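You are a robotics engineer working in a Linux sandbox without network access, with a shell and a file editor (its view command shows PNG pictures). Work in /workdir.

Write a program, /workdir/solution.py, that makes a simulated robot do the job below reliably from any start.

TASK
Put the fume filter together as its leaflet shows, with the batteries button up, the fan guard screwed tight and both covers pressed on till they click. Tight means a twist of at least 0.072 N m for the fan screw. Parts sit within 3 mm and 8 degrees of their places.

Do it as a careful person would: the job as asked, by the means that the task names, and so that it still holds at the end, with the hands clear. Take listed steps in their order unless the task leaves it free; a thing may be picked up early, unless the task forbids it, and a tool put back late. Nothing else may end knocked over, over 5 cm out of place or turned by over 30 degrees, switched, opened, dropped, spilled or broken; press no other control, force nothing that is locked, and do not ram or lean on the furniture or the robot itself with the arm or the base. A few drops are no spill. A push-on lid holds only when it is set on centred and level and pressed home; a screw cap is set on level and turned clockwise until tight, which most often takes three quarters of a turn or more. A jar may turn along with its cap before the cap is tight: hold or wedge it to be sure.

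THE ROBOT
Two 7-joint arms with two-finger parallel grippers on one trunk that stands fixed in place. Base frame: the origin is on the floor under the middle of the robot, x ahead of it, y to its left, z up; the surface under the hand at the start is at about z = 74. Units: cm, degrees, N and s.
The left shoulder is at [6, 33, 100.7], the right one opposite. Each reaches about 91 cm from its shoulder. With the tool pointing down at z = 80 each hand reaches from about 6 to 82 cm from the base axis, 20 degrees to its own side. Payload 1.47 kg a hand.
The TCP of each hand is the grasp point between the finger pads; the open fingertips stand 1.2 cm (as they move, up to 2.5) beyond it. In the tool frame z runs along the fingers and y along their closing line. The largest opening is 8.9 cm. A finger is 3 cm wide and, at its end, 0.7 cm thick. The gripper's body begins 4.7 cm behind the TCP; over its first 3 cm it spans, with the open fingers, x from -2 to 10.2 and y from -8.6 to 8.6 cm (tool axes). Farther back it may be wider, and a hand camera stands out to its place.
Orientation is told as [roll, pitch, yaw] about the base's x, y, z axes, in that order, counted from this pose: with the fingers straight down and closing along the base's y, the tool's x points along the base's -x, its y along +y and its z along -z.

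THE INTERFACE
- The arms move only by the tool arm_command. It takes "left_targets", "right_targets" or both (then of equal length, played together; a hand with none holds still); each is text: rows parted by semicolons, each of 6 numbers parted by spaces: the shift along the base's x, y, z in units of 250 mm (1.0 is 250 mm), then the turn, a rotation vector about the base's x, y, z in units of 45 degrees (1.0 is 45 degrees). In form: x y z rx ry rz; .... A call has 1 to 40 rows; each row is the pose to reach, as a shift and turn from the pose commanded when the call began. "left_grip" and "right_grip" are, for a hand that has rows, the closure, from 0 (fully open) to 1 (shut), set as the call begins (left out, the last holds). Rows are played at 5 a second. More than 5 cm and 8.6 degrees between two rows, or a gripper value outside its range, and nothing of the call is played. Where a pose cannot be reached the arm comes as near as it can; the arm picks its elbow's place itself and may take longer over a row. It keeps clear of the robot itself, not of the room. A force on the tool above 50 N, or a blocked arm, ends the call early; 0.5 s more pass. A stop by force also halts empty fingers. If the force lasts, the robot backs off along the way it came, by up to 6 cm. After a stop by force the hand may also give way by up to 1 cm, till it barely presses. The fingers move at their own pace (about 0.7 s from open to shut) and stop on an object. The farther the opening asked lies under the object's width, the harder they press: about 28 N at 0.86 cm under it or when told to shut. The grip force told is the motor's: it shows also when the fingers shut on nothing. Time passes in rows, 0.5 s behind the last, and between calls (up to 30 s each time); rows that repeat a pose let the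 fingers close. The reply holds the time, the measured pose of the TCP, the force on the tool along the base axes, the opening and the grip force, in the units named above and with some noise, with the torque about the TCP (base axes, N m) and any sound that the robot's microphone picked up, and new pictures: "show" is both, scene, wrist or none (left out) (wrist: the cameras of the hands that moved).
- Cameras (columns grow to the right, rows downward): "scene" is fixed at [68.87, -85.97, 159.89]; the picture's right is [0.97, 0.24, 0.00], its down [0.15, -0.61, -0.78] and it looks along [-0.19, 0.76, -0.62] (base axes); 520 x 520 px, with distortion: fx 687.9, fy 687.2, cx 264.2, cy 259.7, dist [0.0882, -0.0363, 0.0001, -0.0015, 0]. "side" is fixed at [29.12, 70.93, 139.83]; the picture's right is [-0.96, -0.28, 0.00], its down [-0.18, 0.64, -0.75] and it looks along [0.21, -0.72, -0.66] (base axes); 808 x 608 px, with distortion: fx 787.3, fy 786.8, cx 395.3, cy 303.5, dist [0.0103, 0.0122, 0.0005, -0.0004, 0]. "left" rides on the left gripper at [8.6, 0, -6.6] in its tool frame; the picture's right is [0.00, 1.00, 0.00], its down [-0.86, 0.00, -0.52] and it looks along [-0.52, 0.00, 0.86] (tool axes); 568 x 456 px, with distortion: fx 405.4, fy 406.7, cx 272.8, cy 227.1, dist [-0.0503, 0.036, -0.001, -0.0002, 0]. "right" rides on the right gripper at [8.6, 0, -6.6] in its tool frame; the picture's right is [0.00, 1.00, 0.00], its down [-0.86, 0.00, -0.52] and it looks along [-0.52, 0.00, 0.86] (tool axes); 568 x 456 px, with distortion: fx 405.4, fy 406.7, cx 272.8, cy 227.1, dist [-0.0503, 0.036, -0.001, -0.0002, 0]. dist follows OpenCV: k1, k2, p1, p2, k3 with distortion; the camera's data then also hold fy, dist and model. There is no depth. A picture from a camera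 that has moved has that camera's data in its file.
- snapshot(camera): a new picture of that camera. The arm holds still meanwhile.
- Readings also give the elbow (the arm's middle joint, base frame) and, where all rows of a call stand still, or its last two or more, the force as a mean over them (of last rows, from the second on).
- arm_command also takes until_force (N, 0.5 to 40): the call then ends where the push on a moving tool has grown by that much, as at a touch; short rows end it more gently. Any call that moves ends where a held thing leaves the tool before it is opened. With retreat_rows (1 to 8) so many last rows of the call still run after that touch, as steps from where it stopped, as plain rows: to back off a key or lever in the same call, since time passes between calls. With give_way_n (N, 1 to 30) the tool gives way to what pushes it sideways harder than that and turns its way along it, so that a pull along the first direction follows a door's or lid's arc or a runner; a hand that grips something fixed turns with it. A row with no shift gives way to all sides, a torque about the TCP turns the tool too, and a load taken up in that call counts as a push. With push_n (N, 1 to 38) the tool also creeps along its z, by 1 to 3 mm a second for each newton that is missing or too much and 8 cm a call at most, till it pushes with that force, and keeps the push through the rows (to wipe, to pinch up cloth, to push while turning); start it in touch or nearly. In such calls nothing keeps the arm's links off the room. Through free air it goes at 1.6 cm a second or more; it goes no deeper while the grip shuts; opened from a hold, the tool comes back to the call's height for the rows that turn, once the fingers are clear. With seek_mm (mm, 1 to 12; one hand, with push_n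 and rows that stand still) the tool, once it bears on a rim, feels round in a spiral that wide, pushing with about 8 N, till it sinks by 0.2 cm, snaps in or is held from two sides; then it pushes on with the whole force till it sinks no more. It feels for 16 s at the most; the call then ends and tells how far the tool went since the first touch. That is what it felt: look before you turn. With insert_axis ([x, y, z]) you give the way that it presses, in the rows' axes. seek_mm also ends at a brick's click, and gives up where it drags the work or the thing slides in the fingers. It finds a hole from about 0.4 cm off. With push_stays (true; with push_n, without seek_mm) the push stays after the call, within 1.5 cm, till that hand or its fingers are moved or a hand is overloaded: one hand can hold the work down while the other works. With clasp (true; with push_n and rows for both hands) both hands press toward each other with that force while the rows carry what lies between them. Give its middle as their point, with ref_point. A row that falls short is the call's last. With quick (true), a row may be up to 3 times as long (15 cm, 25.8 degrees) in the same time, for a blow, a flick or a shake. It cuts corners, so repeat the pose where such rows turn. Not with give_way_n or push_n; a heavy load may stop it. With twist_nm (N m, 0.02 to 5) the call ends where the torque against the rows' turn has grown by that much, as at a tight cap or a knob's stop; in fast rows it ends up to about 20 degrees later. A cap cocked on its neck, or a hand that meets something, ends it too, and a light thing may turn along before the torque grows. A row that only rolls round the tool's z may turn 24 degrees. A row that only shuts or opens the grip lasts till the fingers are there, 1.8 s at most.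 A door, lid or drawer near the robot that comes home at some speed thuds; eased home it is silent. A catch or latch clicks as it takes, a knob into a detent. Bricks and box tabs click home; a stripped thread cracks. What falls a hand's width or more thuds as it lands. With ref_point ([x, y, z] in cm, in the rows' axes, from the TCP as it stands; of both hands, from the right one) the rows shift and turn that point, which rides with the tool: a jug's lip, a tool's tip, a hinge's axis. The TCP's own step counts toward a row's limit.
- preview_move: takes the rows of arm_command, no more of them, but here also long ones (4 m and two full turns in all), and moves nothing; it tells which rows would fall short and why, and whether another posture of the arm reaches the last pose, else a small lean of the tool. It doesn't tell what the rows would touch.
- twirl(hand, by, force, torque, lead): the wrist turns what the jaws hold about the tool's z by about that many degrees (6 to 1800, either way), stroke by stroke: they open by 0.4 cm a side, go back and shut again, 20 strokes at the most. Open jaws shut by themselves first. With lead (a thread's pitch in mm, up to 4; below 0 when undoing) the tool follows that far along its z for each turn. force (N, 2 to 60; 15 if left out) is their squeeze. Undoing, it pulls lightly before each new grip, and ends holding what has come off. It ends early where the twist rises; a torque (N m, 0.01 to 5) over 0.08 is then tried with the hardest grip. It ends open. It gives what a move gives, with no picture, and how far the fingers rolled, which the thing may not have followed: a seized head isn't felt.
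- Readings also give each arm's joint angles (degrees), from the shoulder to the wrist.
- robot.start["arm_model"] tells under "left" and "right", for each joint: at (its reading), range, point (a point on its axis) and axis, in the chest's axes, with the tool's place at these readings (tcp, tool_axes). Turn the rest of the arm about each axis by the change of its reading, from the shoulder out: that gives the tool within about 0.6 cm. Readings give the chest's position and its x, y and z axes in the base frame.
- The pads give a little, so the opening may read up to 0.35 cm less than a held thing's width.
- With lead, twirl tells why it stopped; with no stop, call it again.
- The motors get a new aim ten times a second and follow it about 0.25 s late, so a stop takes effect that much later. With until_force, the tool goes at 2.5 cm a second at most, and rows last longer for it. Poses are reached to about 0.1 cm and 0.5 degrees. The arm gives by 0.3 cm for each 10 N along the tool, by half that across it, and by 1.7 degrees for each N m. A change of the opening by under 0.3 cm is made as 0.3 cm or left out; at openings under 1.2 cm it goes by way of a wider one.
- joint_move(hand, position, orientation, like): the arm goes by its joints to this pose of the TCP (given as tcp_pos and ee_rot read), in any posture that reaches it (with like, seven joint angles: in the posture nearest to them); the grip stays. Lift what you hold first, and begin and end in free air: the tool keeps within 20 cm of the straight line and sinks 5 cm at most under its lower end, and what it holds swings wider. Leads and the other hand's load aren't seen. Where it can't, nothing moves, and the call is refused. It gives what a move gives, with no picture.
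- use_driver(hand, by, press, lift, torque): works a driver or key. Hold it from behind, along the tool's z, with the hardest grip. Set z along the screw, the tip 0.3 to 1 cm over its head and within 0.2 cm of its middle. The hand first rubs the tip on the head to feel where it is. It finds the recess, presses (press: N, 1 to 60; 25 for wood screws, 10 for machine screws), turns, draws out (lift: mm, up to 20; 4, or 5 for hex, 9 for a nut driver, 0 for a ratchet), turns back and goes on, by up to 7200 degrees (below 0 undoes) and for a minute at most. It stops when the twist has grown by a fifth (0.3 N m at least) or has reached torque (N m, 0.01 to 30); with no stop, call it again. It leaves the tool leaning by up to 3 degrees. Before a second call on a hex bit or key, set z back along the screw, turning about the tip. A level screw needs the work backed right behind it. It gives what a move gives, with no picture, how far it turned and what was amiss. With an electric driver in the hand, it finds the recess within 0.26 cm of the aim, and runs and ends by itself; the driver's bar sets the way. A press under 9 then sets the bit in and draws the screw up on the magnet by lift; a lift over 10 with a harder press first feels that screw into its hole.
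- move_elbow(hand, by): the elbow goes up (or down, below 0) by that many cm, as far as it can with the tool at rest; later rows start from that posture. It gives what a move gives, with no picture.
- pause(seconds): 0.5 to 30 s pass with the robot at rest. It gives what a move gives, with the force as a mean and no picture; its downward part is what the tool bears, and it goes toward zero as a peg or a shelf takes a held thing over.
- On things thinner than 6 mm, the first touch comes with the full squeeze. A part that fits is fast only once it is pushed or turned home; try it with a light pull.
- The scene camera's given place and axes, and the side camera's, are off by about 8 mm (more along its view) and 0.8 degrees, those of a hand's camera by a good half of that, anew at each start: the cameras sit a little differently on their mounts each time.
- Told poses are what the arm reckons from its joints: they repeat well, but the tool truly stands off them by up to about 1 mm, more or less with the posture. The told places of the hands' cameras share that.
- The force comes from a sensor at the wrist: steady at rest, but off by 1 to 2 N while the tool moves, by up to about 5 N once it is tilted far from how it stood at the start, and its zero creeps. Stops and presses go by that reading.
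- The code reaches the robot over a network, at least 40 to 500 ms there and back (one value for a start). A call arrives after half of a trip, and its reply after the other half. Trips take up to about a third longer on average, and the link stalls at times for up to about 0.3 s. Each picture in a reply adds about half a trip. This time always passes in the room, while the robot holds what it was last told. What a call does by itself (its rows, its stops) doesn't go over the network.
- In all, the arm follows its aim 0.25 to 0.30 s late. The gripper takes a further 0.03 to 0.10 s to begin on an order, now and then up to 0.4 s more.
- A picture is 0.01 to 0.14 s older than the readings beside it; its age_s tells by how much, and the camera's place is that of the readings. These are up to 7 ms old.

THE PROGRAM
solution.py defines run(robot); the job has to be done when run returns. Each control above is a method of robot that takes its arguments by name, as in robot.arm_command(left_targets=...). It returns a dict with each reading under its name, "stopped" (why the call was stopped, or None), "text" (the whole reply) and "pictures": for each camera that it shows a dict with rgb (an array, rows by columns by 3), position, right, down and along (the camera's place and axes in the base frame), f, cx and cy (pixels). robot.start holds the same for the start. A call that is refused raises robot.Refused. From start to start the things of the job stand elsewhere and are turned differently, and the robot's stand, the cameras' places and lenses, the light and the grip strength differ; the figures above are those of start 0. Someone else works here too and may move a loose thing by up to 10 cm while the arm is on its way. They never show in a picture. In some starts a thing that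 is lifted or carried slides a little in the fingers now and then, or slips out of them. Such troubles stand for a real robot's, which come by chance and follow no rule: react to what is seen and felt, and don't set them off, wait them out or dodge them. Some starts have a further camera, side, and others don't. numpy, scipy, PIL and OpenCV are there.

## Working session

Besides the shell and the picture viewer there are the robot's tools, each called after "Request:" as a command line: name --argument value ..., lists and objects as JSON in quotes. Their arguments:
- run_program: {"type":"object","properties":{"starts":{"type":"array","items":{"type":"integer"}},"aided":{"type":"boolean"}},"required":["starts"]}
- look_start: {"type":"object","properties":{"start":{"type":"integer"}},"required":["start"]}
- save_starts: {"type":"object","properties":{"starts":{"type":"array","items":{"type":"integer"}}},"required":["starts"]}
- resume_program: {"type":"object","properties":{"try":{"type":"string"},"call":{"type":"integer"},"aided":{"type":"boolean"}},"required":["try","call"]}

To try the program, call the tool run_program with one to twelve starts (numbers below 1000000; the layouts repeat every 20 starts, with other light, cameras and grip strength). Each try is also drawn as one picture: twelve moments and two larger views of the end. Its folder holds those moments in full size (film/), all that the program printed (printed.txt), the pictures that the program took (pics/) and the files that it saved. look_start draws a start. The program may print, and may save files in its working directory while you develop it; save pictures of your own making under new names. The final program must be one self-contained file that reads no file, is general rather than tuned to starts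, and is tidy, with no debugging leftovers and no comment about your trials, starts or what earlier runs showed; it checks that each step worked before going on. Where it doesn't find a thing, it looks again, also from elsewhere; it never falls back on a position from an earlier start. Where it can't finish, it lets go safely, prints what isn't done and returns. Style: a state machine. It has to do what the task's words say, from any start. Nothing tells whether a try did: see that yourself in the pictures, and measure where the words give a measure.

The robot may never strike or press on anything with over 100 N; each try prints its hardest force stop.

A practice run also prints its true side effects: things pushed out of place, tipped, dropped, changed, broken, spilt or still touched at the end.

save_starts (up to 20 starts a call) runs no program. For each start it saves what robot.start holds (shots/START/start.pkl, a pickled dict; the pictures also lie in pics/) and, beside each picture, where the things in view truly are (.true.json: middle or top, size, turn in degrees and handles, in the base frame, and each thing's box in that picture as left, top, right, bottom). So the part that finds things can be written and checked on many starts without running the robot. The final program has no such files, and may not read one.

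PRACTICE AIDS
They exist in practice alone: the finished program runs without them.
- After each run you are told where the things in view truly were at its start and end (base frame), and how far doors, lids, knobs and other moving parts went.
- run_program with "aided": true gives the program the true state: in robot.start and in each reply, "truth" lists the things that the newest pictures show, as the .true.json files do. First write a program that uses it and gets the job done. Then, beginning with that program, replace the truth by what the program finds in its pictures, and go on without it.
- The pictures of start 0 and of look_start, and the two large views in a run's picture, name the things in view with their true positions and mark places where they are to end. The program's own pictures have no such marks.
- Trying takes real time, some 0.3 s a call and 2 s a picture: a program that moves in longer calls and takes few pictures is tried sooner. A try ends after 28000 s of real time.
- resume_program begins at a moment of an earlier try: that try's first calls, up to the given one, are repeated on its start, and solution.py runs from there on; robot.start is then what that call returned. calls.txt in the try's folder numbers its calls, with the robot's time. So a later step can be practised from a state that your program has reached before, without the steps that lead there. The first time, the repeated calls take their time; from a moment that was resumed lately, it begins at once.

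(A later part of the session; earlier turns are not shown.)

```bash
cd /workdir; cat src/i_job.py
```

```text
# --------------------------------------------------------------------------- the job

@dataclass(eq=False)
class Step:
    """A part goes into its seat, which is given in the housing's frame."""
    kind: Kind
    seat: np.ndarray
    entry: float       # how far over its seat the part meets the rim
    fall: float = 0.0  # how far over its seat it is let go
    part: Part = None  # the part, once it is in the seat
    tight: bool = False  # of a screw


def leaflet_steps():
    return ([Step(BATTERY, shift(WELL_X, side * WELL_Y, -0.6), 3.6) for side in (1, -1)]
            + [Step(kind, shift(x, 0, -0.6), 3.6) for kind, (x, _) in zip((FILTER, CARTRIDGE, CARTRIDGE), SLOTS)]
            + [Step(FAN, shift(FAN_X, 0, 0.7), 0.4), Step(GUARD, shift(FAN_X, 0, 1.28), 0.57)]
            + [Step(SCREW, shift(FAN_X, side * SCREW_Y, 1.3), 1.73, 1.0) for side in (1, -1)]
            + [Step(DRIVER, STAND, 3.0), Step(BLUE_COVER, shift(-2.1, 0, 1.2), 2.0),
               Step(GREEN_COVER, shift(WELL_X, 0, 1.2), 2.0)])


class State(enum.Enum):
    CALIBRATE = enum.auto()
    SURVEY = enum.auto()
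    PLAN = enum.auto()
    TAKE = enum.auto()
    DRIVE = enum.auto()
    FIT = enum.auto()
    PRESS = enum.auto()
    CHECK = enum.auto()
    SET_DOWN = enum.auto()
    LOCATE = enum.auto()
    REVIEW = enum.auto()
    RECOVER = enum.auto()
    FINISH = enum.auto()
    END = enum.auto()


FIRST_LOOKS = ((55, -6, 32), (55, -6, 42), (55, -18, 36), (55, 8, 36), (44, 0, 36))
CALIBRATION_VIEWS = ((90, 31, 28), (0, 0, 20), (90, 0, 18), (90, 31, 19), (180, 15, 20), (270, 0, 18))
SURVEY_ATTITUDES = ((90, 31), (0, 5), (90, 0))
PECKS = 0.13 * np.array([(1, 0), (-1, 0), (0.3, 1), (-0.3, -1), (2, 0), (-2, 0), (-1, 1), (1, -1)])
COVERS = (BLUE_COVER, GREEN_COVER)
MOST_SETBACKS = 10  # for each step
TIGHTENING = 0.11   # N m
TIGHT_TIP = 2.0     # the height of the driver's tip in a screw that is all the way down


class Job:
    """The state machine: each state is a method that returns the next state."""

    def __init__(self, robot):
        self.robot, self.world = robot, World()
        self.rig = Rig(robot, self.world)
        self.steps = leaflet_steps()
        self.state = State.CALIBRATE
        self.calibrated = False
        self.surveys = self.setbacks = 0
        self.part = self.transfer = self.then = None  # what is being moved, how, and to what end
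        self.located = None                           # a part that was lost and has just been found again

    @property
    def arm(self):
        return self.rig.arm

    @property
    def step(self):
        return next((step for step in self.steps if not step.part), None)

    @property
    def loose_screws(self):
        return [step for step in self.steps if step.kind is SCREW and not step.tight]

    def planner(self, part):
        return Planner(self.world, part, {hand: arm.aim for hand, arm in self.rig.arms.items()})

    def run(self):
        while self.state is not State.END:
            checkpoint(self)  #DEV
            try:
                self.state = getattr(self, self.state.name.lower())()
            except (Trouble, self.robot.Refused) as trouble:
                print(f"{self.state.name.lower()}, {self.step.kind.name if self.step else 'end'}: {trouble}")
                note("TROUBLE", trouble)  #DEV
                self.setbacks += 1
                self.state = State.RECOVER
            if self.setbacks > MOST_SETBACKS and self.state is not State.END:
                self.state = State.FINISH if self.setbacks <= MOST_SETBACKS + 3 else State.END
        self.report()

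    def report(self):
        undone = [step.kind.name for step in self.steps if not step.part]
        undone += ["tightening a screw"] * len(self.loose_screws)
        print("Not done: " + ", ".join(undone) if undone else "The fume filter is put together.")

    # ----- finding things

    def calibrate(self):
        """Finds the housing, and from it how the cameras and fingers of both hands sit."""
        world, rig = self.world, self.rig
        for hand in reversed(HANDS):
            rig.arms[hand].set_opening(OPEN)
            rig.arms[hand].swing(parked(hand))
        rig.arm = rig.arms["right"]
        x, y, away = FIRST_LOOKS[self.setbacks % len(FIRST_LOOKS)]
        self.arm.swing(aimed_at(facing("right", 90, 31), np.array([x, y, DECK]), away))
        housing, match = spot_housing(self.arm.look())
        if match < 0.4:
            raise Trouble("the housing is not seen")
        world.housing, world.leaflet = housing, housing @ shift(0, 13.5, TABLE_TOP) @ turn(X, LEAFLET_SLOPE)
        for hand in HANDS:
            mount = rig.arms[hand].mount = Mount()
            poses = [aimed_at(facing(hand, yaw, pitch), world.housing[:3, 3], away + self.setbacks)
                     for yaw, pitch, away in CALIBRATION_VIEWS]
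            poses = [pose for pose in poses if Space(world, hand).room(pose, OPEN) > 0.3]
            housing = calibrate(rig.views_from(hand, poses), world.housing) if poses else None
            if housing is None:
                raise Trouble("the housing is not seen clearly")
            if hand == "right":
                world.housing = housing
            mount.base = world.housing @ inverse(housing)
        self.calibrated, self.setbacks = True, 0
        return State.SURVEY

    def survey(self):
        """Looks over the whole bench, each time from other places, and takes stock of the loose parts."""
        world, rig, views = self.world, self.rig, []
        yaw, pitch = SURVEY_ATTITUDES[self.surveys % len(SURVEY_ATTITUDES)]
        end = 30 + 3 * (self.surveys % 4)
        for hand in sorted(HANDS, key=lambda hand: hand != self.arm.hand):
            spots = [(-SIDE[hand] * x, y, BOARD_TOP) for y, xs in ((4, (2, 16, end)), (-13, (end, 16, 2)))
                     for x in xs]
            poses = [rig.outlook(hand, yaw, pitch, spot, 28) for spot in place(world.housing, spots)]
            views += rig.views_from(hand, [pose for pose in poses if pose is not None])
        if self.surveys:
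            world.follow(views)
        elif (foot := spot_leaflet(views, world.housing)) is not None:
            world.leaflet = foot
        self.surveys += 1
        world.parts = [part for part in world.parts if part.fitted
                       or not (part is self.part or Search(world, part.kind, views, part).misses(part.pose))]
        self.part = None
        for kind in KINDS:
            self.take_stock(kind, views)
        if not world.loose(self.step.kind):
            world.mishaps.clear()
            raise Trouble("the part is not found")
        return State.PLAN

    def take_stock(self, kind, views):
        """Finds the parts of a kind in the views; a doubtful find is looked at from close by."""
        world, shunned = self.world, []
        if kind is DRIVER and not any(part.kind is DRIVER for part in world.parts):
            pose, merit = Search(world, kind, views).in_stand()
            note("driver", six(inverse(world.housing) @ pose), merit)  #DEV
            if merit > 0.3:
                world.parts.append(Part(kind, pose))
        thorough = self.surveys > 1 and kind is self.step.kind
        while sum(part.kind is kind for part in world.parts) < kind.count and len(shunned) < 3:
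            found = Search(world, kind, views).best(thorough or bool(shunned), shunned)
            if not found or found[1] < 0.15:
                return
            note("found", kind.name, six(inverse(world.housing) @ found[0]), round(found[1], 2))  #DEV
            part = Part(kind, found[0])
            world.parts.append(part)
            if not (found[1] > 0.5 and world.stands_plainly(part) or self.inspect(part)):
                world.parts.remove(part)
                shunned.append(found[0])

    def inspect(self, part, point=None, away=19):
        """Looks for a part from several sides, round a point or its last known place.
        Returns whether it is found."""
        point = part.pose[:3, 3] if point is None else point
        seats = [self.world.housing @ step.seat for step in self.steps if step.kind is part.kind and not step.part]
        for _ in range(3):
            views = self.rig.views_of(point, away)
            search = Search(self.world, part.kind, views, part)
            hints = [pose for pose in [part.pose] + seats if np.linalg.norm(pose[:3, 3] - point) < 5]
            found = views and search.near(point, hints)
            note("inspect", part.kind.name, found and (six(inverse(self.world.housing) @ found[0]), round(found[1], 2)))  #DEV
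            if not found or found[1] < (0.4 if away < 25 else 0.2):
                return False
            part.pose = search.righted(found[0], views)
            for view in views: show(view, part.kind.edges, part.pose, "inspect")  #DEV
            if away < 25 and np.linalg.norm(part.pose[:3, 3] - point) < 1.5 + max(part.kind.size) / 2:
                return True
            point, away = part.pose[:3, 3], 19
        return False

    def locate(self):
        """Finds the part in hand again: in its seat, near its last place, or by a new survey."""
        world, part, step = self.world, self.part, self.step
        seat = world.housing @ step.seat
        if part.kind is step.kind and distance(part.pose, seat) < 8:
            views = self.rig.views_of(place(seat, part.kind.size[2] / 2 * Z))
            if self.is_seated(step, part, views):
                return State.PRESS if part.kind in COVERS else self.step_done()
        point = np.r_[part.pose[:2, 3], world.floor(part.pose[None, :3, 3], part) + 1]
        if self.inspect(part, point) or self.inspect(part, point, 32):
            self.located = part
            return State.PLAN
        return State.SURVEY

    def is_seated(self, step, part, views):
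        """Whether the views show a part in a step's seat; if so, its pose is set to that."""
        if not views:
            return False
        self.world.follow(views)
        kind, seat = part.kind, self.world.housing @ step.seat
        search = Search(self.world, kind, views, part)
        if kind is SCREW:
            seated = self.world.has_screw(seat, views)
        elif kind is DRIVER:
            seat, merit = search.in_stand()
            seated = merit > 0.3
            note("seated?", six(inverse(self.world.housing) @ seat), round(merit, 2))  #DEV
        else:
            pose, merit = search.fitted(seat, views, (0.1, 0.1, 0.3, 1.5, 1.5, 1.5))
            off, turned = (0.2, 2.5) if kind in COVERS else (0.3, 5)
            seated = merit > 0.4 and distance(pose, seat) < off and swivel(pose, seat) < turned
            note("seated?", six(inverse(seat) @ pose), round(merit, 2)); show(views[0], kind.edges, pose, "seat")  #DEV
        if seated:
            part.pose = seat
        return seated

    def review(self):
        """Sees whether the guard and the fan are still in their seats; if not, their steps are to do again."""
        world = self.world
        fan, guard, *screws = (step for step in self.steps if step.kind in (FAN, GUARD, SCREW) and step.part)
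        seat, world.guard_missed = guard.part.pose, False
        views = self.rig.views_of(seat[:3, 3])
        if not views or self.is_seated(guard, guard.part, views):
            return State.PLAN
        for step in [guard] + screws:
            self.take_back(step)
        askew = Search(world, GUARD, views).around(seat[:3, 3], views[0].eye, True, [seat])
        if not (askew and askew[1] > 0.4 or self.is_seated(fan, fan.part, views)):
            self.take_back(fan)
        return State.SURVEY

    def take_back(self, step):
        self.world.parts.remove(step.part)
        step.part, step.tight = None, False

    # ----- moving a part

    def plan(self):
        """Picks a transfer: into the seat, else to a better place, else of a neighbour out of the way."""
        step = self.step
        if step is None:
            return State.FINISH
        if self.world.guard_missed:
            return State.REVIEW
        planners = [self.planner(part) for part in self.world.loose(step.kind)]
        if not planners:
            return State.SURVEY
        self.part, goal = planners[0].part, raised(step.seat, step.fall)
        self.transfer, self.then = None, State.DRIVE
        if step.kind is DRIVER and self.loose_screws:
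            self.transfer = planners[0].driving([screw.part.pose for screw in self.loose_screws])
        if not self.transfer:
            self.transfer, self.then = cheapest(planner.fitting(goal) for planner in planners), State.FIT
        if not self.transfer:
            near = [part for part in self.world.parts if not part.fitted and part.kind not in (step.kind, DRIVER)
                    and part.boxes.gap(self.part.boxes, 5) < 4]
            planners += map(self.planner, sorted(near, key=lambda part: distance(part.pose, self.part.pose)))
            stagings = (planner.staging(self.seat_of(planner.kind)) for planner in planners)
            self.transfer, self.then = next(filter(None, stagings), None), State.SET_DOWN
        if not self.transfer:
            raise Trouble("there is no way to take the part")
        self.part = self.transfer.part
        t = self.transfer; note("plan", self.part.kind.name, t.hand, self.then.name, "tilt", round(t.grip.tilt), "w", t.grip.width, round(t.opening, 1), "cost", round(t.cost, 2), six(inverse(self.world.housing) @ t.pose), six(t.goal))  #DEV
        return State.TAKE

    def seat_of(self, kind):
        return next(raised(step.seat, step.fall) for step in self.steps if step.kind is kind and not step.part)

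    def sight(self, slack):
        """Looks at the part that is to be taken, and moves the grip along with it. Returns whether it is seen."""
        transfer, view = self.transfer, self.arm.look()
        pose, merit = Search(self.world, self.part.kind, [view], self.part).track(transfer.pose, [view])
        note("sight", six(shift(*-transfer.pose[:3, 3]) @ pose @ inverse(transfer.pose) @ shift(*transfer.pose[:3, 3])), round(merit, 2)); show(view, self.part.kind.edges, pose, "sight")  #DEV
        seen = merit > (0.3 if self.part.kind is DRIVER else 0.4) and distance(pose, transfer.pose) < slack
        if seen:
            transfer.take = pose @ inverse(transfer.pose) @ transfer.take
            transfer.pose = self.part.pose = pose
        return seen

    def take(self):
        """Goes to the part by sight, grips it and lifts it."""
        transfer, rig, planner = self.transfer, self.rig, self.planner(self.part)
        rig.use(transfer.hand)
        arm = self.arm
        arm.set_opening(transfer.opening)
        rig.travel(planner.hover(transfer.take, transfer.opening))
        located, self.located = self.located, None
        if not self.sight(1.0) and self.part is not located:  # something may hide it from here
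            raise Trouble("the part is not where it was")
        if planner.room_to_take(transfer.hand, transfer.take, transfer.grip.width, transfer.opening) < 0.08:
            self.setbacks += 0.5
            return State.PLAN
        self.world.mishaps.append(transfer)
        if arm.feel(raised(transfer.take, 0.5), 4, 1.0):
            raise Trouble("the fingers met something")
        self.sight(0.4)
        if self.part.kind is SCREW:  # it is so low that the fingertips have to touch what it lies on
            arm.steer(raised(transfer.take, 0.3), 2)
            if arm.feel(raised(arm.aim, -0.6), 2, 0.15):
                transfer.pose = raised(transfer.pose, arm.tool[2, 3] - transfer.take[2, 3])
        else:
            arm.steer(transfer.take, 1, until_force=4)
        note("at take", six(inverse(transfer.take) @ arm.tool))  #DEV
        rig.grasp(transfer)
        self.world.mishaps.clear()
        arm.glide(raised(arm.aim, 4.0 if self.part.kind is DRIVER else 3.0), 1.5)
        return self.then

    def set_down(self):
        """Stands the held part on a free place."""
        rig = self.rig
        goal = self.world.housing @ self.transfer.goal
        rig.come_down(rig.carrying(goal, 1.5))
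        self.arm.glide(rig.carrying(goal, 0.5), 0.5, until_force=3)
        rig.lower(goal, 2)
        rig.release()
        self.setbacks += 0.5
        rig.rise()
        return State.PLAN if self.inspect(self.part) else State.LOCATE

    def aim_point(self, view):
        """The pose at which the held part is to be let go, as a view from over the seat shows it."""
        world, step, load = self.world, self.step, self.rig.load.at(view.tool).grown(0.1)
        if step.kind is not DRIVER:
            world.follow([view], self.part, load)
        goal = world.housing @ self.transfer.goal
        if step.kind is SCREW:
            hole = world.screw_hole(goal, [view], load)
            if hole is None:
                raise Trouble("the guard is not seen in its seat")
            goal = placed_at(goal, hole + (step.fall - step.entry - SCREW_TIP) * Z)
        return goal

    def fit(self):
        """Brings the held part over its seat, aims by sight, lowers it by feel and lets go."""
        rig, arm, step = self.rig, self.arm, self.step
        rim = step.entry - step.fall
        for _ in range(2):
            view = rig.come_down(rig.carrying(self.world.housing @ self.transfer.goal, rim + 1.0))
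            if not rig.hold_seen and step.kind is not DRIVER:  # the driver has no other place to go
                raise Trouble("the part is not seen in the fingers")
            goal = self.aim_point(view)
            if Space(self.world, arm.hand, self.part).room(rig.carrying(goal, 0.3), arm.width) < 0:
                raise Trouble("the part has slid too far in the fingers")
            arm.steer(rig.carrying(goal, rim + 0.25))
            note("aimed", six(shift(*-goal[:3, 3]) @ rig.held @ inverse(goal) @ shift(*goal[:3, 3])))  #DEV
            arm.sounds = ""
            if self.insert(goal, rim):
                if step.kind is SCREW:  # the shorter its fall, the less it bounces
                    rig.lower(raised(goal, -0.6), 1.5, beyond=0.0)
                clicked = step.kind in COVERS and arm.press((12, 22))
                rig.release()
                return self.step_done() if clicked else State.PRESS if step.kind in COVERS else State.CHECK
            arm.glide(raised(arm.aim, goal[2, 3] + rim + 1.0 - rig.held[2, 3]), 1.0)
        raise Trouble("the part does not go in")

    def insert(self, goal, rim):
        """Lowers the held part into its seat, feeling round where it is caught. Returns whether it is in."""
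        rig, arm, kind = self.rig, self.arm, self.part.kind
        enough = 0.22 if kind in COVERS else 0.3

        def goes_in():
            return (rig.lower(goal, 2, rim, -0.1) if kind is SCREW else rig.lower(goal, 3, rim)) < enough

        ahead = frame(Z, np.cross(Z, arm.tool[:3, 2]) + 1e-9)[:3, :2]
        for peck in PECKS if kind is SCREW else ():  # dragged over the guard, it would turn in the fingers
            if goes_in():
                return True
            arm.look()  #DEV
            arm.glide(raised(arm.aim, goal[2, 3] + rim + 0.4 - rig.held[2, 3]), 0.5)
            arm.steer(rig.carrying(shift(*ahead @ peck) @ goal, rim + 0.2), 2)
            note("peck", six(shift(*-goal[:3, 3]) @ rig.held @ inverse(goal) @ shift(*goal[:3, 3])))  #DEV
        if goes_in():
            return True
        arm.look()  #DEV
        sunk = arm.play([arm.aim], push_n=3 if kind is SCREW else 8, seek_mm=5 if kind is DRIVER else 2.5)
        note("sought", six(shift(*-goal[:3, 3]) @ rig.held @ inverse(goal) @ shift(*goal[:3, 3])), arm.reading["text"].split("chest axes")[1][70:])  #DEV
        return bool(sunk) and kind in COVERS or goes_in()

    def press(self):
        """Presses a cover that has not clicked yet, with the shut fingers on its middle."""
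        rig, arm = self.rig, self.arm
        top = place(self.world.housing @ self.step.seat, self.part.kind.size[2] / 2 * Z)
        pose = placed_at(facing(arm.hand, 90), top + fingertip(0) * Z)
        rig.rise()
        arm.set_opening(0)
        rig.travel(raised(pose, 3))
        arm.sounds = ""
        arm.feel(raised(pose, -0.5), 3)
        home = arm.press((20, 30, 38)) or arm.tool[2, 3] - pose[2, 3] < 0.1
        arm.glide(raised(pose, 6), 2.0)
        arm.set_opening(OPEN)
        if not home:
            raise Trouble("the cover does not click")
        return self.step_done()

    def check(self):
        """Sees whether the part that was let go is in its seat."""
        if not self.is_seated(self.step, self.part, [self.arm.look()]):
            raise Trouble("the part is not seen in its seat")
        return self.step_done()

    def step_done(self):
        if self.part.kind is DRIVER and self.loose_screws:
            self.setbacks += 1
            for step in self.loose_screws:
                if not self.is_seated(step, step.part, self.rig.views_of(step.part.pose[:3, 3])):
                    self.take_back(step)
        else:
            self.part.fitted, self.step.part, self.setbacks = True, self.part, 0
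        self.part = self.transfer = None
        return State.PLAN

    # ----- screws

    def drive(self):
        """Tightens the screws with the driver in the hand; it then goes back into its stand."""
        for step in 2 * self.loose_screws:
            step.tight = step.tight or self.tighten(step.part.pose)
        return State.FIT

    def tighten(self, screw):
        """Drives the screw at a pose. Returns whether it ends all the way down and tight."""
        rig, arm, world = self.rig, self.arm, self.world
        head = place(screw, -SCREW_TIP * Z)
        attitude = self.planner(self.part).driving_attitude(arm.hand, head, rig.hold)
        if attitude is None:
            return False

        def tip_at(point):
            return placed_at(attitude, point - attitude[:3, :3] @ place(rig.hold, DRIVER_TIP * Z))

        view = rig.come_down(tip_at(head + 2 * Z))
        if not rig.hold_seen or angle_between(rig.hold[:3, 2], -Z) > 3:
            return False
        load = rig.load.at(view.tool).grown(0.1)
        world.follow([view], self.part, load)
        hole = world.screw_hole(screw, [view], load)
        if hole is None or looks_empty(view, hole):
            return False
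        arm.steer(tip_at(np.r_[hole[:2], head[2] + 0.6]))
        for _ in range(3):
            stopped = arm.call("use_driver", hand=arm.hand, by=3600, press=10, lift=4, torque=TIGHTENING)
            arm.commanded = arm.told
            note(arm.reading["text"].split("chest axes")[1][70:], "tip", place(inverse(self.world.housing) @ rig.held, DRIVER_TIP * Z))  #DEV
            if stopped:
                break
        down = abs(place(rig.held, DRIVER_TIP * Z)[2] - world.level(TIGHT_TIP)) < 0.3
        arm.glide(raised(arm.aim, 3.0), 1.0)
        arm.swing(tip_at(head + 3 * Z))
        return down and "twist has grown" in (stopped or "")

    # ----- setbacks and the end

    def recover(self):
        """Sets a held part down for a new grip, where that can be done; else looks for the part again."""
        rig = self.rig
        if not self.calibrated:
            return State.CALIBRATE
        if rig.part and not self.arm.gripped:
            rig.lose()
        rig.rise()
        if not rig.part:
            self.arm.set_opening(OPEN)
            return State.LOCATE if self.part else State.PLAN
        self.transfer.take, self.transfer.pose = self.arm.tool, rig.held
        planner = self.planner(rig.part)
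        placings = () if rig.part.kind is DRIVER else planner.placings(self.seat_of(rig.part.kind))
        transfer = next(filter(None, (planner.putting(self.transfer, goals) for goals in placings)), None)
        if transfer:
            self.transfer, self.then = transfer, State.SET_DOWN
        return self.then

    def finish(self):
        """Lets go of what is still held, where it bears on something, and takes the hand aside."""
        rig = self.rig
        if rig.part and self.arm.gripped:
            self.arm.feel(raised(self.arm.aim, self.world.level(TABLE_TOP) - rig.held[2, 3]), 3, 1.0)
            rig.release()
        rig.part = None
        if self.calibrated:
            rig.rise()
            rig.travel(parked(self.arm.hand))
        return State.END


def run(robot):
    Job(robot).run()
```

```bash
cd /workdir; cat src/g_planning.py src/d_things.py
```

```text
# --------------------------------------------------------------------------- planning

TRAVEL_HEIGHT = 6.7  # over the board: clear of any part that stands on it
CARRYING_STEP = 3.0  # from one row to the next


class Space:
    """The room that one hand has among the things."""

    def __init__(self, world, hand, without=None):
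        self.world, self.hand = world, hand
        self.things = world.things(without)
        if not any(part.kind is DRIVER for part in world.parts):
            self.things += DRIVER.boxes.at(world.housing @ STAND)
        self.solids = self.things + (BENCH_BOXES + UNSEEN_BOXES).at(world.housing) + ARM_BASES

    def room(self, tool, width, load=Boxes(), enough=1.0):
        """The gap that hand, load and arm keep beyond their margins; -inf out of reach."""
        reached = posture(self.hand, tool)
        if reached is None:
            return -math.inf
        width = round(width, 1)
        room = (finger_boxes(width) + load).at(tool).gap(self.things, enough)
        if room > 0:
            room = min(room, hand_boxes(width).at(tool).gap(self.solids, enough + 0.4) - 0.4)
        if room > 0:
            room = min(room, arm_boxes(reached[1], tool).gap(self.things, enough + 1) - 1)
        return room

    def room_along(self, poses, width, load=Boxes()):
        room = 1.0
        for pose in poses:
            room = min(room, self.room(pose, width, load))
            if room <= 0:
                break
        return room

    def arc(self, start, end, count):
        """So many poses on the tool's way from start to end when the joints turn evenly."""
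        first, last = (posture(self.hand, pose)[0] for pose in (start, end))
        return [forward(self.hand, first + share * (last - first))[0] for share in np.arange(1, count + 1) / count]

    def between(self, start, end):
        """Poses on the straight way from start to end, turning as the joints would;
        None where the arm cannot follow them."""
        if any(posture(self.hand, pose) is None for pose in (start, end)):
            return None
        count = math.ceil(max(distance(start, end) / CARRYING_STEP, 1e-6))
        while True:
            poses = [placed_at(turned, shifted[:3, 3]) for turned, shifted
                     in zip(self.arc(start, end, count)[:-1], straight(start, end, count))] + [end]
            swing = max(swivel(a, b) for a, b in zip([start] + poses, poses))
            if swing < 8:
                break
            count = math.ceil(count * swing / 7.5)
        postures = [posture(self.hand, pose) for pose in [start] + poses]
        if any(reached is None for reached in postures):
            return None
        return poses if np.abs(np.diff([angles for angles, _ in postures], axis=0)).max() < 30 else None

    def swings(self, start, leg, width):
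        """As few poses of a leg as will do when the joints swing from each to the next."""
        arc, half = self.arc(start, leg[-1], len(leg)), len(leg) // 2
        if not half or (min(pose[2, 3] for pose in arc) > min(start[2, 3], leg[-1][2, 3]) - 0.8
                        and max(map(distance, arc, leg)) < 14
                        and self.room_along(arc, width) > 0.7 * self.room_along(leg, width)):
            return leg[-1:]
        return self.swings(start, leg[:half], width) + self.swings(leg[half - 1], leg[half:], width)

    def route(self, start, end, width, load=Boxes()):
        """Legs of poses that lead from start to end over the things, or None."""
        if posture(self.hand, end) is None:
            return None
        wanted = 0.7 * max(0.01, min(self.room(pose, width, load) for pose in (start, end)))
        shoulder = np.array([6.0, 33 * SIDE[self.hand], 0.0])
        low = [(finger_boxes(round(width, 1)) + load).at(pose).corners()[..., 2].min()
               for pose in (start, end)]
        for rise, back in sorted(itertools.product((0, 3, 6, 10, 15), (0, 4, 9, 16)), key=sum):
            level = self.world.level(BOARD_TOP + TRAVEL_HEIGHT + rise)
            stops = [raised(pose, max(0.0, level - under)) for pose, under in zip((start, end), low)]
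            stops = [shift(*back * unit((shoulder - pose[:3, 3]) * (1, 0.5, 0))) @ pose for pose in stops]
            legs = [self.between(a, b) for a, b in zip([start] + stops, stops + [end])
                    if not np.allclose(a, b, atol=1e-3)]
            if None not in legs and all(self.room_along(leg, width, load) >= wanted for leg in legs):
                return legs
        return None


def straight(start, end, count):
    """So many poses on the shortest way from start to end, the last at end."""
    spin, way = rotation_vector(end @ inverse(start)), end[:3, 3] - start[:3, 3]
    return [placed_at(nudge(np.r_[0, 0, 0, spin * share]) @ start, start[:3, 3] + way * share)
            for share in np.arange(1, count + 1) / count]


def squared(kind, hold):
    """How a part at this pose in the tool ends up once the pads have centred and aligned it."""
    own = np.abs(hold[1, :3]).argmax()
    across = kind.is_round and abs(hold[1, 2]) < 0.75
    old = hold[:3, 2 if kind.is_round else own]
    new = old * (1, 0, 1) if across else Y * np.sign(old[1])
    point = place(hold, HEAD * Z * (kind is SCREW and across))
    return shift(*point * (1, 0, 1)) @ turn(np.cross(old, new) + 1e-12, angle_between(old, new)) @ shift(*-point) @ hold


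@dataclass
class Transfer:
    """How one hand takes a part and puts it somewhere."""
    hand: str
    part: Part
    grip: Grip
    pose: np.ndarray  # the part's pose, or a turn of it that looks the same
    take: np.ndarray  # the tool's pose when the fingers shut
    opening: float
    cost: float
    goal: np.ndarray = None  # where the part is to be let go, in the housing's frame

    @property
    def hold(self):
        return squared(self.part.kind, inverse(self.take) @ self.pose)


class Planner:
    """Finds grips and places for one part."""

    def __init__(self, world, part, tools):
        self.world, self.part, self.kind, self.tools = world, part, part.kind, tools
        self.spaces = {hand: Space(world, hand, part) for hand in HANDS}

    def deepest(self, pose, grip, floor=None):
        """How deep the fingers may go on the part at a pose before they meet the floor under it."""
        tool, width = pose @ grip.tool(0), round(grip.width, 1)
        if tool[2, 2] > -0.3:
            return -math.inf
        tips = (finger_boxes(width) + finger_boxes(min(OPEN, width + 1))).at(tool).corners()[::2].reshape(-1, 3)
        gap = (tips[:, 2] - (floor or self.world.floor(tips, self.part))).min()
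        return min(grip.most, (gap - (0.0 if self.kind is SCREW else 0.17)) / -tool[2, 2])

    def hover(self, take, opening):
        """The tool's pose from which the part is looked at first."""
        hover = take @ shift(z=-6.5)
        lowest = finger_boxes(round(opening, 1)).at(hover).corners()[..., 2].min()
        return raised(hover, max(0.0, self.world.level(BOARD_TOP + TRAVEL_HEIGHT) - lowest))

    def room_to_take(self, hand, take, width, opening):
        space = self.spaces[hand]
        return min(space.room_along([take] + straight(take, self.hover(take, opening), 3), opening),
                   space.room_along([take, raised(take, 3.0)], width))

    def effort(self, hand, pose):
        """A cost for poses far from where the hand is, near the end of its reach, or tried in vain."""
        angles = posture(hand, pose)[0]
        tight = np.clip(1 - np.minimum(angles - JOINT_RANGE[:, 0], JOINT_RANGE[:, 1] - angles) / 15, 0, 1)
        now = self.tools[hand]
        vain = sum(distance(pose, tried.take) < 1.5 and swivel(pose, tried.take) < 20 for tried in self.world.mishaps)
        return 0.6 * tight.sum() + min(distance(pose, now), 10) / 60 + min(swivel(pose, now), 90) / 300 + vain

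    def taking(self, hand, pose, grip, most):
        """The best way to take the part at a pose with a grip, at most so deep; None if there is none."""
        ways = []
        if self.kind.is_round and abs(pose[2, 2]) < 0.99:
            pose = frame(pose[:3, 2], np.cross(Z, pose[:3, 2]), pose[:3, 3])
        for variant in (pose @ spin for spin in self.kind.turns):
            roll = abs(variant[2] @ grip.pose[:, 1])
            if roll > (0.3 if self.kind.is_round else 0.45):
                continue
            depth = min(most, self.deepest(variant, grip))
            if depth < grip.least:
                continue
            take = variant @ grip.tool(depth)
            span = 2 * np.abs(place(inverse(take) @ variant, self.kind.hull)[:, 1]).max()
            for spare in (1.8, 0.9):
                opening = min(OPEN, max(grip.width, span) + spare)
                room = self.room_to_take(hand, take, grip.width, opening)
                if room > 0.2:
                    cost = grip.cost + 2.8 - room - spare + most - depth + 3 * roll + self.effort(hand, take)
                    ways.append(Transfer(hand, self.part, grip, variant, take, opening, cost))
                if room > 0.2 or room == -math.inf:
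                    break
        return cheapest(ways)

    def putting(self, transfer, goals):
        """The transfer with the best of the goals, or None where the hand has no room at any."""
        space, hold, width, ways = self.spaces[transfer.hand], transfer.hold, transfer.grip.width, []
        for goal in goals:
            put = goal @ inverse(hold)
            above = straight(put, raised(put, 3.5 + self.kind.size[2]), 3)
            room = min(space.room(put, width), space.room_along([put] + above, min(OPEN, width + 0.7)))
            if room > 0.08:
                ways.append(replace(transfer, goal=inverse(self.world.housing) @ goal,
                                    cost=transfer.cost + 1 - room + self.effort(transfer.hand, put) / 2))
        return cheapest(ways)

    def transfers(self, pose, goals, grips, floor):
        """Transfers from a pose to one of the goals, over a floor: the best for each grip and hand."""
        for grip in sorted(grips, key=lambda grip: grip.cost):
            most = self.deepest(goals[0], grip, self.world.level(floor))
            for hand in HANDS if most >= grip.least else ():
                transfer = self.taking(hand, pose, grip, most)
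                transfer = transfer and self.putting(transfer, goals)
                if transfer:
                    yield transfer

    def fitting(self, seat, pose=None):
        """The best transfer straight to a seat, which is given in the housing's frame; or None."""
        goals = [self.world.housing @ seat @ spin for spin in self.kind.turns if spin[2, 2] > 0]
        return cheapest(self.transfers(self.part.pose if pose is None else pose, goals,
                                       [grip for grip in self.kind.grips if grip.fits], COLLAR + 0.05))

    def driving_attitude(self, hand, head, hold):
        """The tool's attitude for driving a screw: upright if the arm reaches that, else leaning a little."""
        inward = np.cross(head - (6, 33 * SIDE[hand], 0), Z)
        for lean in range(7):
            attitude = turn(inward, lean) @ facing(hand, 90)
            pose = placed_at(attitude, head - attitude[:3, :3] @ place(hold, DRIVER_TIP * Z))
            if self.spaces[hand].room_along([pose, raised(pose, 3.0)], DRIVER.size[1]) > 0:
                return attitude
        return None

    def driving(self, screws):
        """The best way to take the driver from behind, by a hand that reaches these screws; or None."""
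        ways = []
        for hand, grip in itertools.product(HANDS, (grip for grip in DRIVER.grips if grip.tilt < 1)):
            transfer = self.part.pose[2, 2] > 0.98 and self.taking(hand, self.part.pose, grip, grip.most)
            attitudes = [self.driving_attitude(hand, place(screw, -SCREW_TIP * Z), transfer.hold)
                         for screw in screws] if transfer else [None]
            if all(attitude is not None for attitude in attitudes):
                lean = max(angle_between(attitude[:3, 2], -Z) for attitude in attitudes)
                back = frame(Z, (inverse(self.world.housing) @ transfer.pose)[:3, 1], STAND[:3, 3])
                ways.append(replace(transfer, cost=transfer.cost + lean, goal=back))
        return cheapest(ways)

    def spots(self, rest):
        """Free places on the board for the part in a rest, the roomiest near the housing first."""
        things, found, spots = self.spaces["right"].things, [], []
        probe = Boxes.rod(0.5, 0.2, 3.0)
        reach = np.linalg.norm(place(rest, self.kind.hull)[:, :2], axis=1).max()
        for x, y in itertools.product(range(-27, 28, 3), range(-18, 8, 3)):
            spot = self.world.housing @ shift(x, y, BOARD_TOP)
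            room = probe.at(spot).gap(things, 9.0) - reach
            if room > 0.6:
                found.append((math.hypot(x, y + 12) / 6 - min(room, 4.5), spot))
        for _, spot in sorted(found, key=lambda entry: entry[0]):
            if all(distance(spot, other) > 5 for other in spots):
                spots.append(spot)
        return spots[:8]

    def prospect(self, seat, pose, handy):
        """What the next transfer would cost from a pose: to the seat from a handy rest, else upright."""
        if handy:
            transfer = self.fitting(seat, pose)
        else:
            transfer = cheapest(self.taking(hand, pose, grip, grip.most) for hand in HANDS
                                for grip in self.kind.grips if abs(grip.tilt - 45) < 1)
        return transfer.cost if transfer else math.inf

    def placings(self, seat):
        """Groups of poses in which the part would be good to be had: one group for each spot and rest."""
        for rest in (rest for rest in self.kind.rests if rest[2, 2] > -0.5):
            for spot in self.spots(rest):
                poses = [spot @ turn(Z, yaw) @ self.kind.resting(rest) for yaw in range(0, 360, 30)]
                period = 12 if rest[2, 2] < 0.99 else 1 if self.kind.is_round else 6
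                costs = [self.prospect(seat, pose, rest is self.kind.rests[0]) for pose in poses[:period]]
                good = [pose for pose, cost in zip(poses, itertools.cycle(costs)) if cost < min(costs) + 0.5]
                if good:
                    yield good

    def staging(self, seat):
        """A transfer to a free place from which the part is better to be had, or None."""
        grips = [grip for grip in self.kind.grips
                 if any(self.taking(hand, self.part.pose, grip, grip.most) for hand in HANDS)]
        for goals in self.placings(seat) if grips else ():
            transfer = cheapest(itertools.islice(self.transfers(self.part.pose, goals, grips, BOARD_TOP), 6))
            if transfer:
                return transfer
        return None


def cheapest(transfers):
    return min(filter(None, transfers), key=lambda transfer: transfer.cost, default=None)

# --------------------------------------------------------------------------- the things
# The housing's frame lies in the middle of its deck, with x toward the fan.

DECK = 78.5            # where the search for the housing begins
BOARD_TOP, TABLE_TOP, COLLAR = -3.6, -4.5, 0.4
FAN_X, SCREW_Y, WELL_X, WELL_Y = 5.5, 2.7, -7.4, 1.2
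SLOTS = ((-4.4, 1.08), (-2.5, 1.68), (-0.3, 1.68))
SLOT_LENGTH = 4.68


def housing_edges():
    edges = Edges.rectangle(np.zeros(3), 18.4, 8.0) + Edges.ring(FAN_X * X, 1.99, 1)
    for side in (-1, 1):
        edges += Edges.ring(np.array([FAN_X, side * SCREW_Y, 0]), 0.245, 1)
        edges += Edges.ring(np.array([WELL_X, side * WELL_Y, COLLAR]), 0.935, 1)
    for x, width in SLOTS:
        edges += Edges.rectangle(np.array([x, 0, COLLAR]), width, SLOT_LENGTH, 1)
    return edges


HOUSING_EDGES = housing_edges()
HOUSING_BOXES = Boxes.spanning((-9.2, 9.2, -4, 4, BOARD_TOP, 0), (-5.2, 1.0, -2.6, 2.6, 0, COLLAR),
                               (-8.7, -6.1, -2.45, 2.45, 0, COLLAR),
                               (2.65, 8.35, -2, 2, 0, COLLAR), (4, 7, -3.75, 3.75, 0, COLLAR))
BOARD = (-33, 33, -22, 11)
BOARD_BOXES = Boxes.spanning((*BOARD, TABLE_TOP, BOARD_TOP))
BENCH_BOXES = BOARD_BOXES + Boxes.spanning((-80, 80, -60, 60, -12, TABLE_TOP))
UNSEEN_BOXES = Boxes.spanning(  # whatever else may lie beyond the board's ends
    (-80, BOARD[0] - 4, -30, 20, TABLE_TOP, -0.3), (BOARD[1] + 4, 80, -30, 20, TABLE_TOP, -0.3))
BLOCK_BOXES = Boxes.spanning(  # the wooden blocks that are fixed to the board
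    (-10.05, 10.05, -3.5, -1.5, BOARD_TOP, -2.9), (-10.05, 10.05, 1.5, 3.5, BOARD_TOP, -2.9),
    (-8.7, -6.7, -4.85, 4.85, BOARD_TOP, -2.9), (6.7, 8.7, -4.85, 4.85, BOARD_TOP, -2.9),
    (13.6, 19.4, -9.7, -7.3, BOARD_TOP, -2.3), (25.3, 27.7, -10.7, -8.3, BOARD_TOP, -0.6),
    (-27.7, -27.05, -7.2, -4.8, BOARD_TOP, -2.5), (-25.95, -25.3, -7.2, -4.8, BOARD_TOP, -2.5))
LEAFLET_WIDTH, LEAFLET_LENGTH, LEAFLET_SLOPE = 42.0, 30.0, 62.0
LEAFLET_BOXES = Boxes.spanning((-LEAFLET_WIDTH / 2, LEAFLET_WIDTH / 2, 0, LEAFLET_LENGTH, -1.5, 0))


@dataclass(eq=False)
class Grip:
    """A way to hold a part: the tool's pose in its frame, with the fingertips level with the
    point that is gripped; they go from least to most deeper."""
    pose: np.ndarray
    width: float
    least: float
    most: float
    cost: float
    fits: bool = False  # good for fitting the part into its seat

    @property
    def tilt(self):
        return angle_between(self.pose[:3, 2], -Z)

    def tool(self, depth):
        return self.pose @ shift(z=depth - fingertip(self.width))


def approach(across, tilt, offset=0.0, height=0.0, skew=0.0, lean=0.0):
    """The tool on an upright part: closing along one of its axes, tilted about that axis, turned by
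    skew and tilted again by lean. It passes the point at a height on the part's axis by offset."""
    return frame(-Z, across, height * Z) @ turn(Y, -tilt) @ turn(Z, skew) @ turn(Y, -lean) @ shift(-offset)


@dataclass(eq=False)
class Kind:
    name: str
    count: int
    size: tuple
    colours: tuple  # names of Shades, the most telling first
    edges: Edges
    skin: np.ndarray
    boxes: Boxes
    turns: list  # the rotations that leave it the same
    rests: list  # the rotations in which it stays on a level surface, the handiest first
    grips: list
    tell: Edges = Edges()  # the edges that tell its top from its foot
    trust: float = 0.15    # how much its colours count against its edges
    bulk: Boxes = None     # of a hollow part, what nothing can reach into

    @property
    def is_round(self):
        return self.turns is ROUND

    def hull(self):
        """The points on which it may rest."""
        return self.edges.points[::1 + len(self.edges.points) // 250]

    def resting(self, rest):
        """Its pose over a level surface on which it rests in this rotation."""
        return raised(rest, -place(rest, self.edges.points)[:, 2].min())


UPRIGHT, FLAT, ON_EDGE, UPSIDE_DOWN = np.eye(4), turn(Y, 90), turn(X, 90), turn(X, 180)
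ROUND = [turn(Z, yaw) for yaw in range(0, 360, 15)]
HALF_TURN = [UPRIGHT, turn(Z, 180)]
ANY_END = HALF_TURN + [UPSIDE_DOWN, turn(Y, 180)]
HEAD, SCREW_TIP = 1.05, -1.3  # the middle of a screw's head and its tip, along the screw


def block_grips(size, bite, fitting, axes=(0, 1)):
    """Grips of a block, at least bite deep; fitting gives the cost of each axis that may fit it."""
    least, most = bite - size[2] / 2, min(size[2] / 2, 2.4 - size[2] / 2)
    grips = [Grip(approach((X, Y)[axis], 0, offset), size[axis], least, most,
                  fitting.get(axis, 0.5) + abs(offset), axis in fitting)
             for axis in axes for offset in (0, 0.4, -0.4)]
    poses = [(approach((X, Y)[axis], side * tilt, offset), 1 + tilt / 30 + abs(offset))
             for axis in axes for side in (1, -1) for offset in (0, 0.6, -0.6)
             for tilt in (20, 35, 45, 60, 90, 120, 135, 180)]
    poses += [(approach((X, Y)[axis], 90, skew=skew, lean=lean), 5 + abs(lean) / 30)
              for axis in axes for skew in (90, -90) for lean in (0, 20, -20)]
    for pose, cost in poses:
        _, width, length = np.abs(pose[:3, :3].T) @ size
        grips.append(Grip(pose, width, bite - length / 2, min(0.6, 3.4 - length / 2), cost))
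    return grips


def screw_grips():
    """A screw is fitted with its head in the pads' corner: so it goes from lying to upright in one move.
    The other grips only move it, and hold it by the head or from end to end."""
    grips = [Grip(approach(Y, tilt, -1.17, HEAD), 0.9, 0.15, 0.3, abs(tilt - 30) / 20, True)
             for tilt in (24, 28, 33, 38)]
    slants = [(0, offset) for offset in (0, 0.8, -0.8, 1.25, -1.25)] + [
        (side * lean, side * 1.15) for lean in (12, 24, 40, 56) for side in (1, -1)]
    for (lean, offset), side in itertools.product(slants, (1, -1)):
        cost = 1 + abs(lean) / 20 + abs(offset) / 4
        grips += [Grip(approach(Y, side * 84, offset, HEAD, skew, lean), 0.9, 0.1, 0.47, cost + abs(skew) / 15)
                  for skew in (0, 20, -20, 40, -40)]
        grips += [Grip(approach(Y, 84, offset, 0, side * 90, lean), 2.6, 0.1, 0.47, cost + 4)]
    return grips


def block(name, count, size, colours, turns, bite, fitting, marks=Edges()):
    rests = [UPRIGHT, FLAT, ON_EDGE] + [UPSIDE_DOWN] * (turns is HALF_TURN)
    return Kind(name, count, size, colours, Edges.box(np.array(size) - 0.02) + marks, box_skin(size),
                Boxes(np.zeros(3), np.eye(3), np.array(size) / 2), turns, rests, block_grips(size, bite, fitting))


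def cap(name, size, colours, bite, fitting, marks=Edges()):
    hollow = Edges.rectangle(-size[2] / 2 * Z, size[0] - 0.45, size[1] - 0.45, 1, -Z)
    top = Boxes((size[2] / 2 - 0.22) * Z, np.eye(3), (size[0] / 2, size[1] / 2, 0.22))
    return replace(block(name, 1, size, colours, HALF_TURN, bite, fitting, marks), tell=hollow, bulk=top)


def opening_edges(top, *rings):
    """The openings in the top of the fan or its guard."""
    edges = Edges.ring(top * Z, 2.1, 1)
    for radius, dark in rings:
        edges += Edges.ring(top * Z, radius, dark)
    for side in (-1, 1):
        edges += Edges.ring(np.array([0, side * SCREW_Y, top]), 0.305, 1)
    return edges


BATTERY = Kind("battery", 2, (1.8, 1.8, 5.2), ("green",),
               Edges.cylinder(0.9, -2.57, 2.42) + Edges.ring(2.45 * Z, 0.69),
               round_skin(0.9, -2.6, 2.45, ends=False), Boxes.rod(0.9, -2.6, 2.6), ROUND,
               [UPRIGHT, FLAT, UPSIDE_DOWN], block_grips((1.8, 1.8, 5.2), 1.0, {1: 0}, (1,)),
               tell=Edges.ring(2.6 * Z, 0.28, rim=True) + Edges.wall(0.28, 2.45, 2.6))
FILTER = block("yellow filter", 1, (1.0, 4.6, 5.2), ("yellow",), ANY_END, 1.0, {0: 0, 1: 0.6})
FILTER.skin = FILTER.skin[(np.abs(FILTER.skin[:, 0, 1:]) > (1.9, 2.2)).any(1)]  # its frame alone is yellow
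CARTRIDGE = block("carbon cartridge", 2, (1.6, 4.6, 5.2), ("dark",), ANY_END, 1.0, {1: 0})
FAN = block("fan", 1, (5.0, 6.8, 1.4), ("orange", "dark"), HALF_TURN, 0.6, {0: 0, 1: 0.2}, opening_edges(0.7))
GUARD = cap("fan guard", (5.6, 7.4, 0.9), ("grille",), 0.45, {0: 0, 1: 0.2},
            opening_edges(0.45, (1.73, -1), (1.5, 1), (1.17, -1), (0.95, 1)))
GUARD.skin = round_skin(2.0, -0.45, 0.45)[-12:]  # the grille alone tells it from the table
BLUE_COVER = cap("blue cover", (6.7, 5.7, 2.4), ("blue",), 1.0, {1: 0})
GREEN_COVER = cap("green cover", (3.1, 5.4, 2.4), ("green",), 1.0, {1: 0})
HEAD_EDGES = Edges.cylinder(0.45, 0.82, 1.28, 0.1)
SHANK_EDGES = (Edges.wall(0.24, -1.2, 0.8, spacing=0.12) + Edges.ring(SCREW_TIP * Z, 0.16, normal=-Z, rim=True)
               + Edges(core=Boxes.rod(0.39, 0.84, 1.26)))
SCREW = Kind("screw", 2, (0.9, 0.9, 2.6), ("shiny",), HEAD_EDGES + SHANK_EDGES,
             np.r_[round_skin(0.45, 0.8, 1.3, 0.2), round_skin(0.24, SCREW_TIP, 0.8, 0.2, False)],
             Boxes.rod(0.45, 0.8, 1.3) + Boxes.rod(0.24, SCREW_TIP, 0.8), ROUND,
             [turn(Y, 84), UPSIDE_DOWN], screw_grips(), trust=0.3)


def handle_edges():
    """The driver's handle: square with round corners, black between a yellow collar and cap."""
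    heights = np.array([-0.25, 0.05, 0.3, 0.77, 1.0, 1.25, 1.5, 1.8, 2.1, 2.4, 2.7, 3.0, 3.3, 3.6,
                        3.95, 4.25, 4.45, 4.6, 4.69, 4.74])
    radii = np.array([1.24, 1.34, 1.31, 1.25, 1.32, 1.41, 1.47, 1.54, 1.57, 1.59, 1.59, 1.59, 1.59, 1.6,
                      1.61, 1.53, 1.34, 1.07, 0.58, 0.02])
    outs = compass(36)
    outs = outs / (np.abs(outs) ** 2.8).sum(1, keepdims=True) ** (1 / 2.8) * (0.97, 1.03, 1)
    return (Edges.skin(radii[:, None, None] * outs + heights[:, None, None] * Z, {3: 1, 14: -1})
            + Edges.ring(heights[0] * Z, 1.3, normal=-Z, rim=True)
            + Edges(core=Boxes.rod(1.05, -0.2, 4.4) + Boxes.rod(1.33, 1.9, 4.1)))


DRIVER_TIP = -4.75
DRIVER = Kind("screwdriver", 1, (3.1, 3.3, 9.5), ("yellow", "dark"),
              handle_edges() + Edges.cylinder(0.25, DRIVER_TIP + 0.4, -0.3),
              np.r_[round_skin(1.6, 1.3, 4.6, 0.6), round_skin(1.3, -0.25, 1.3, 0.6, False)],
              Boxes.rod(1.7, 1.4, 4.75) + Boxes.rod(1.35, -0.3, 1.4) + Boxes.rod(0.3, DRIVER_TIP, -0.3),
              [UPRIGHT], [turn(axis, 88) for axis in (Y, X, -Y, -X)],
              [Grip(approach(across, tilt, 0, 2.9), 3.3, 1.0 - abs(tilt) / 60,
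                    2.2 - abs(tilt) / 40, abs(tilt) / 20, abs(tilt) < 90)
               for across in (X, Y, -X, -Y) for tilt in (0, 30, -30, 45, -45, 60, -60, 90, -90)])
KINDS = (DRIVER, FAN, BLUE_COVER, GREEN_COVER, GUARD, BATTERY, CARTRIDGE, FILTER, SCREW)  # as searched for
STAND = shift(26.5, -9.5, BOARD_TOP - DRIVER_TIP)


@dataclass(eq=False)
class Part:
    kind: Kind
    pose: np.ndarray
    fitted: bool = False

    @property
    def boxes(self):
        return self.kind.boxes.at(self.pose)
```

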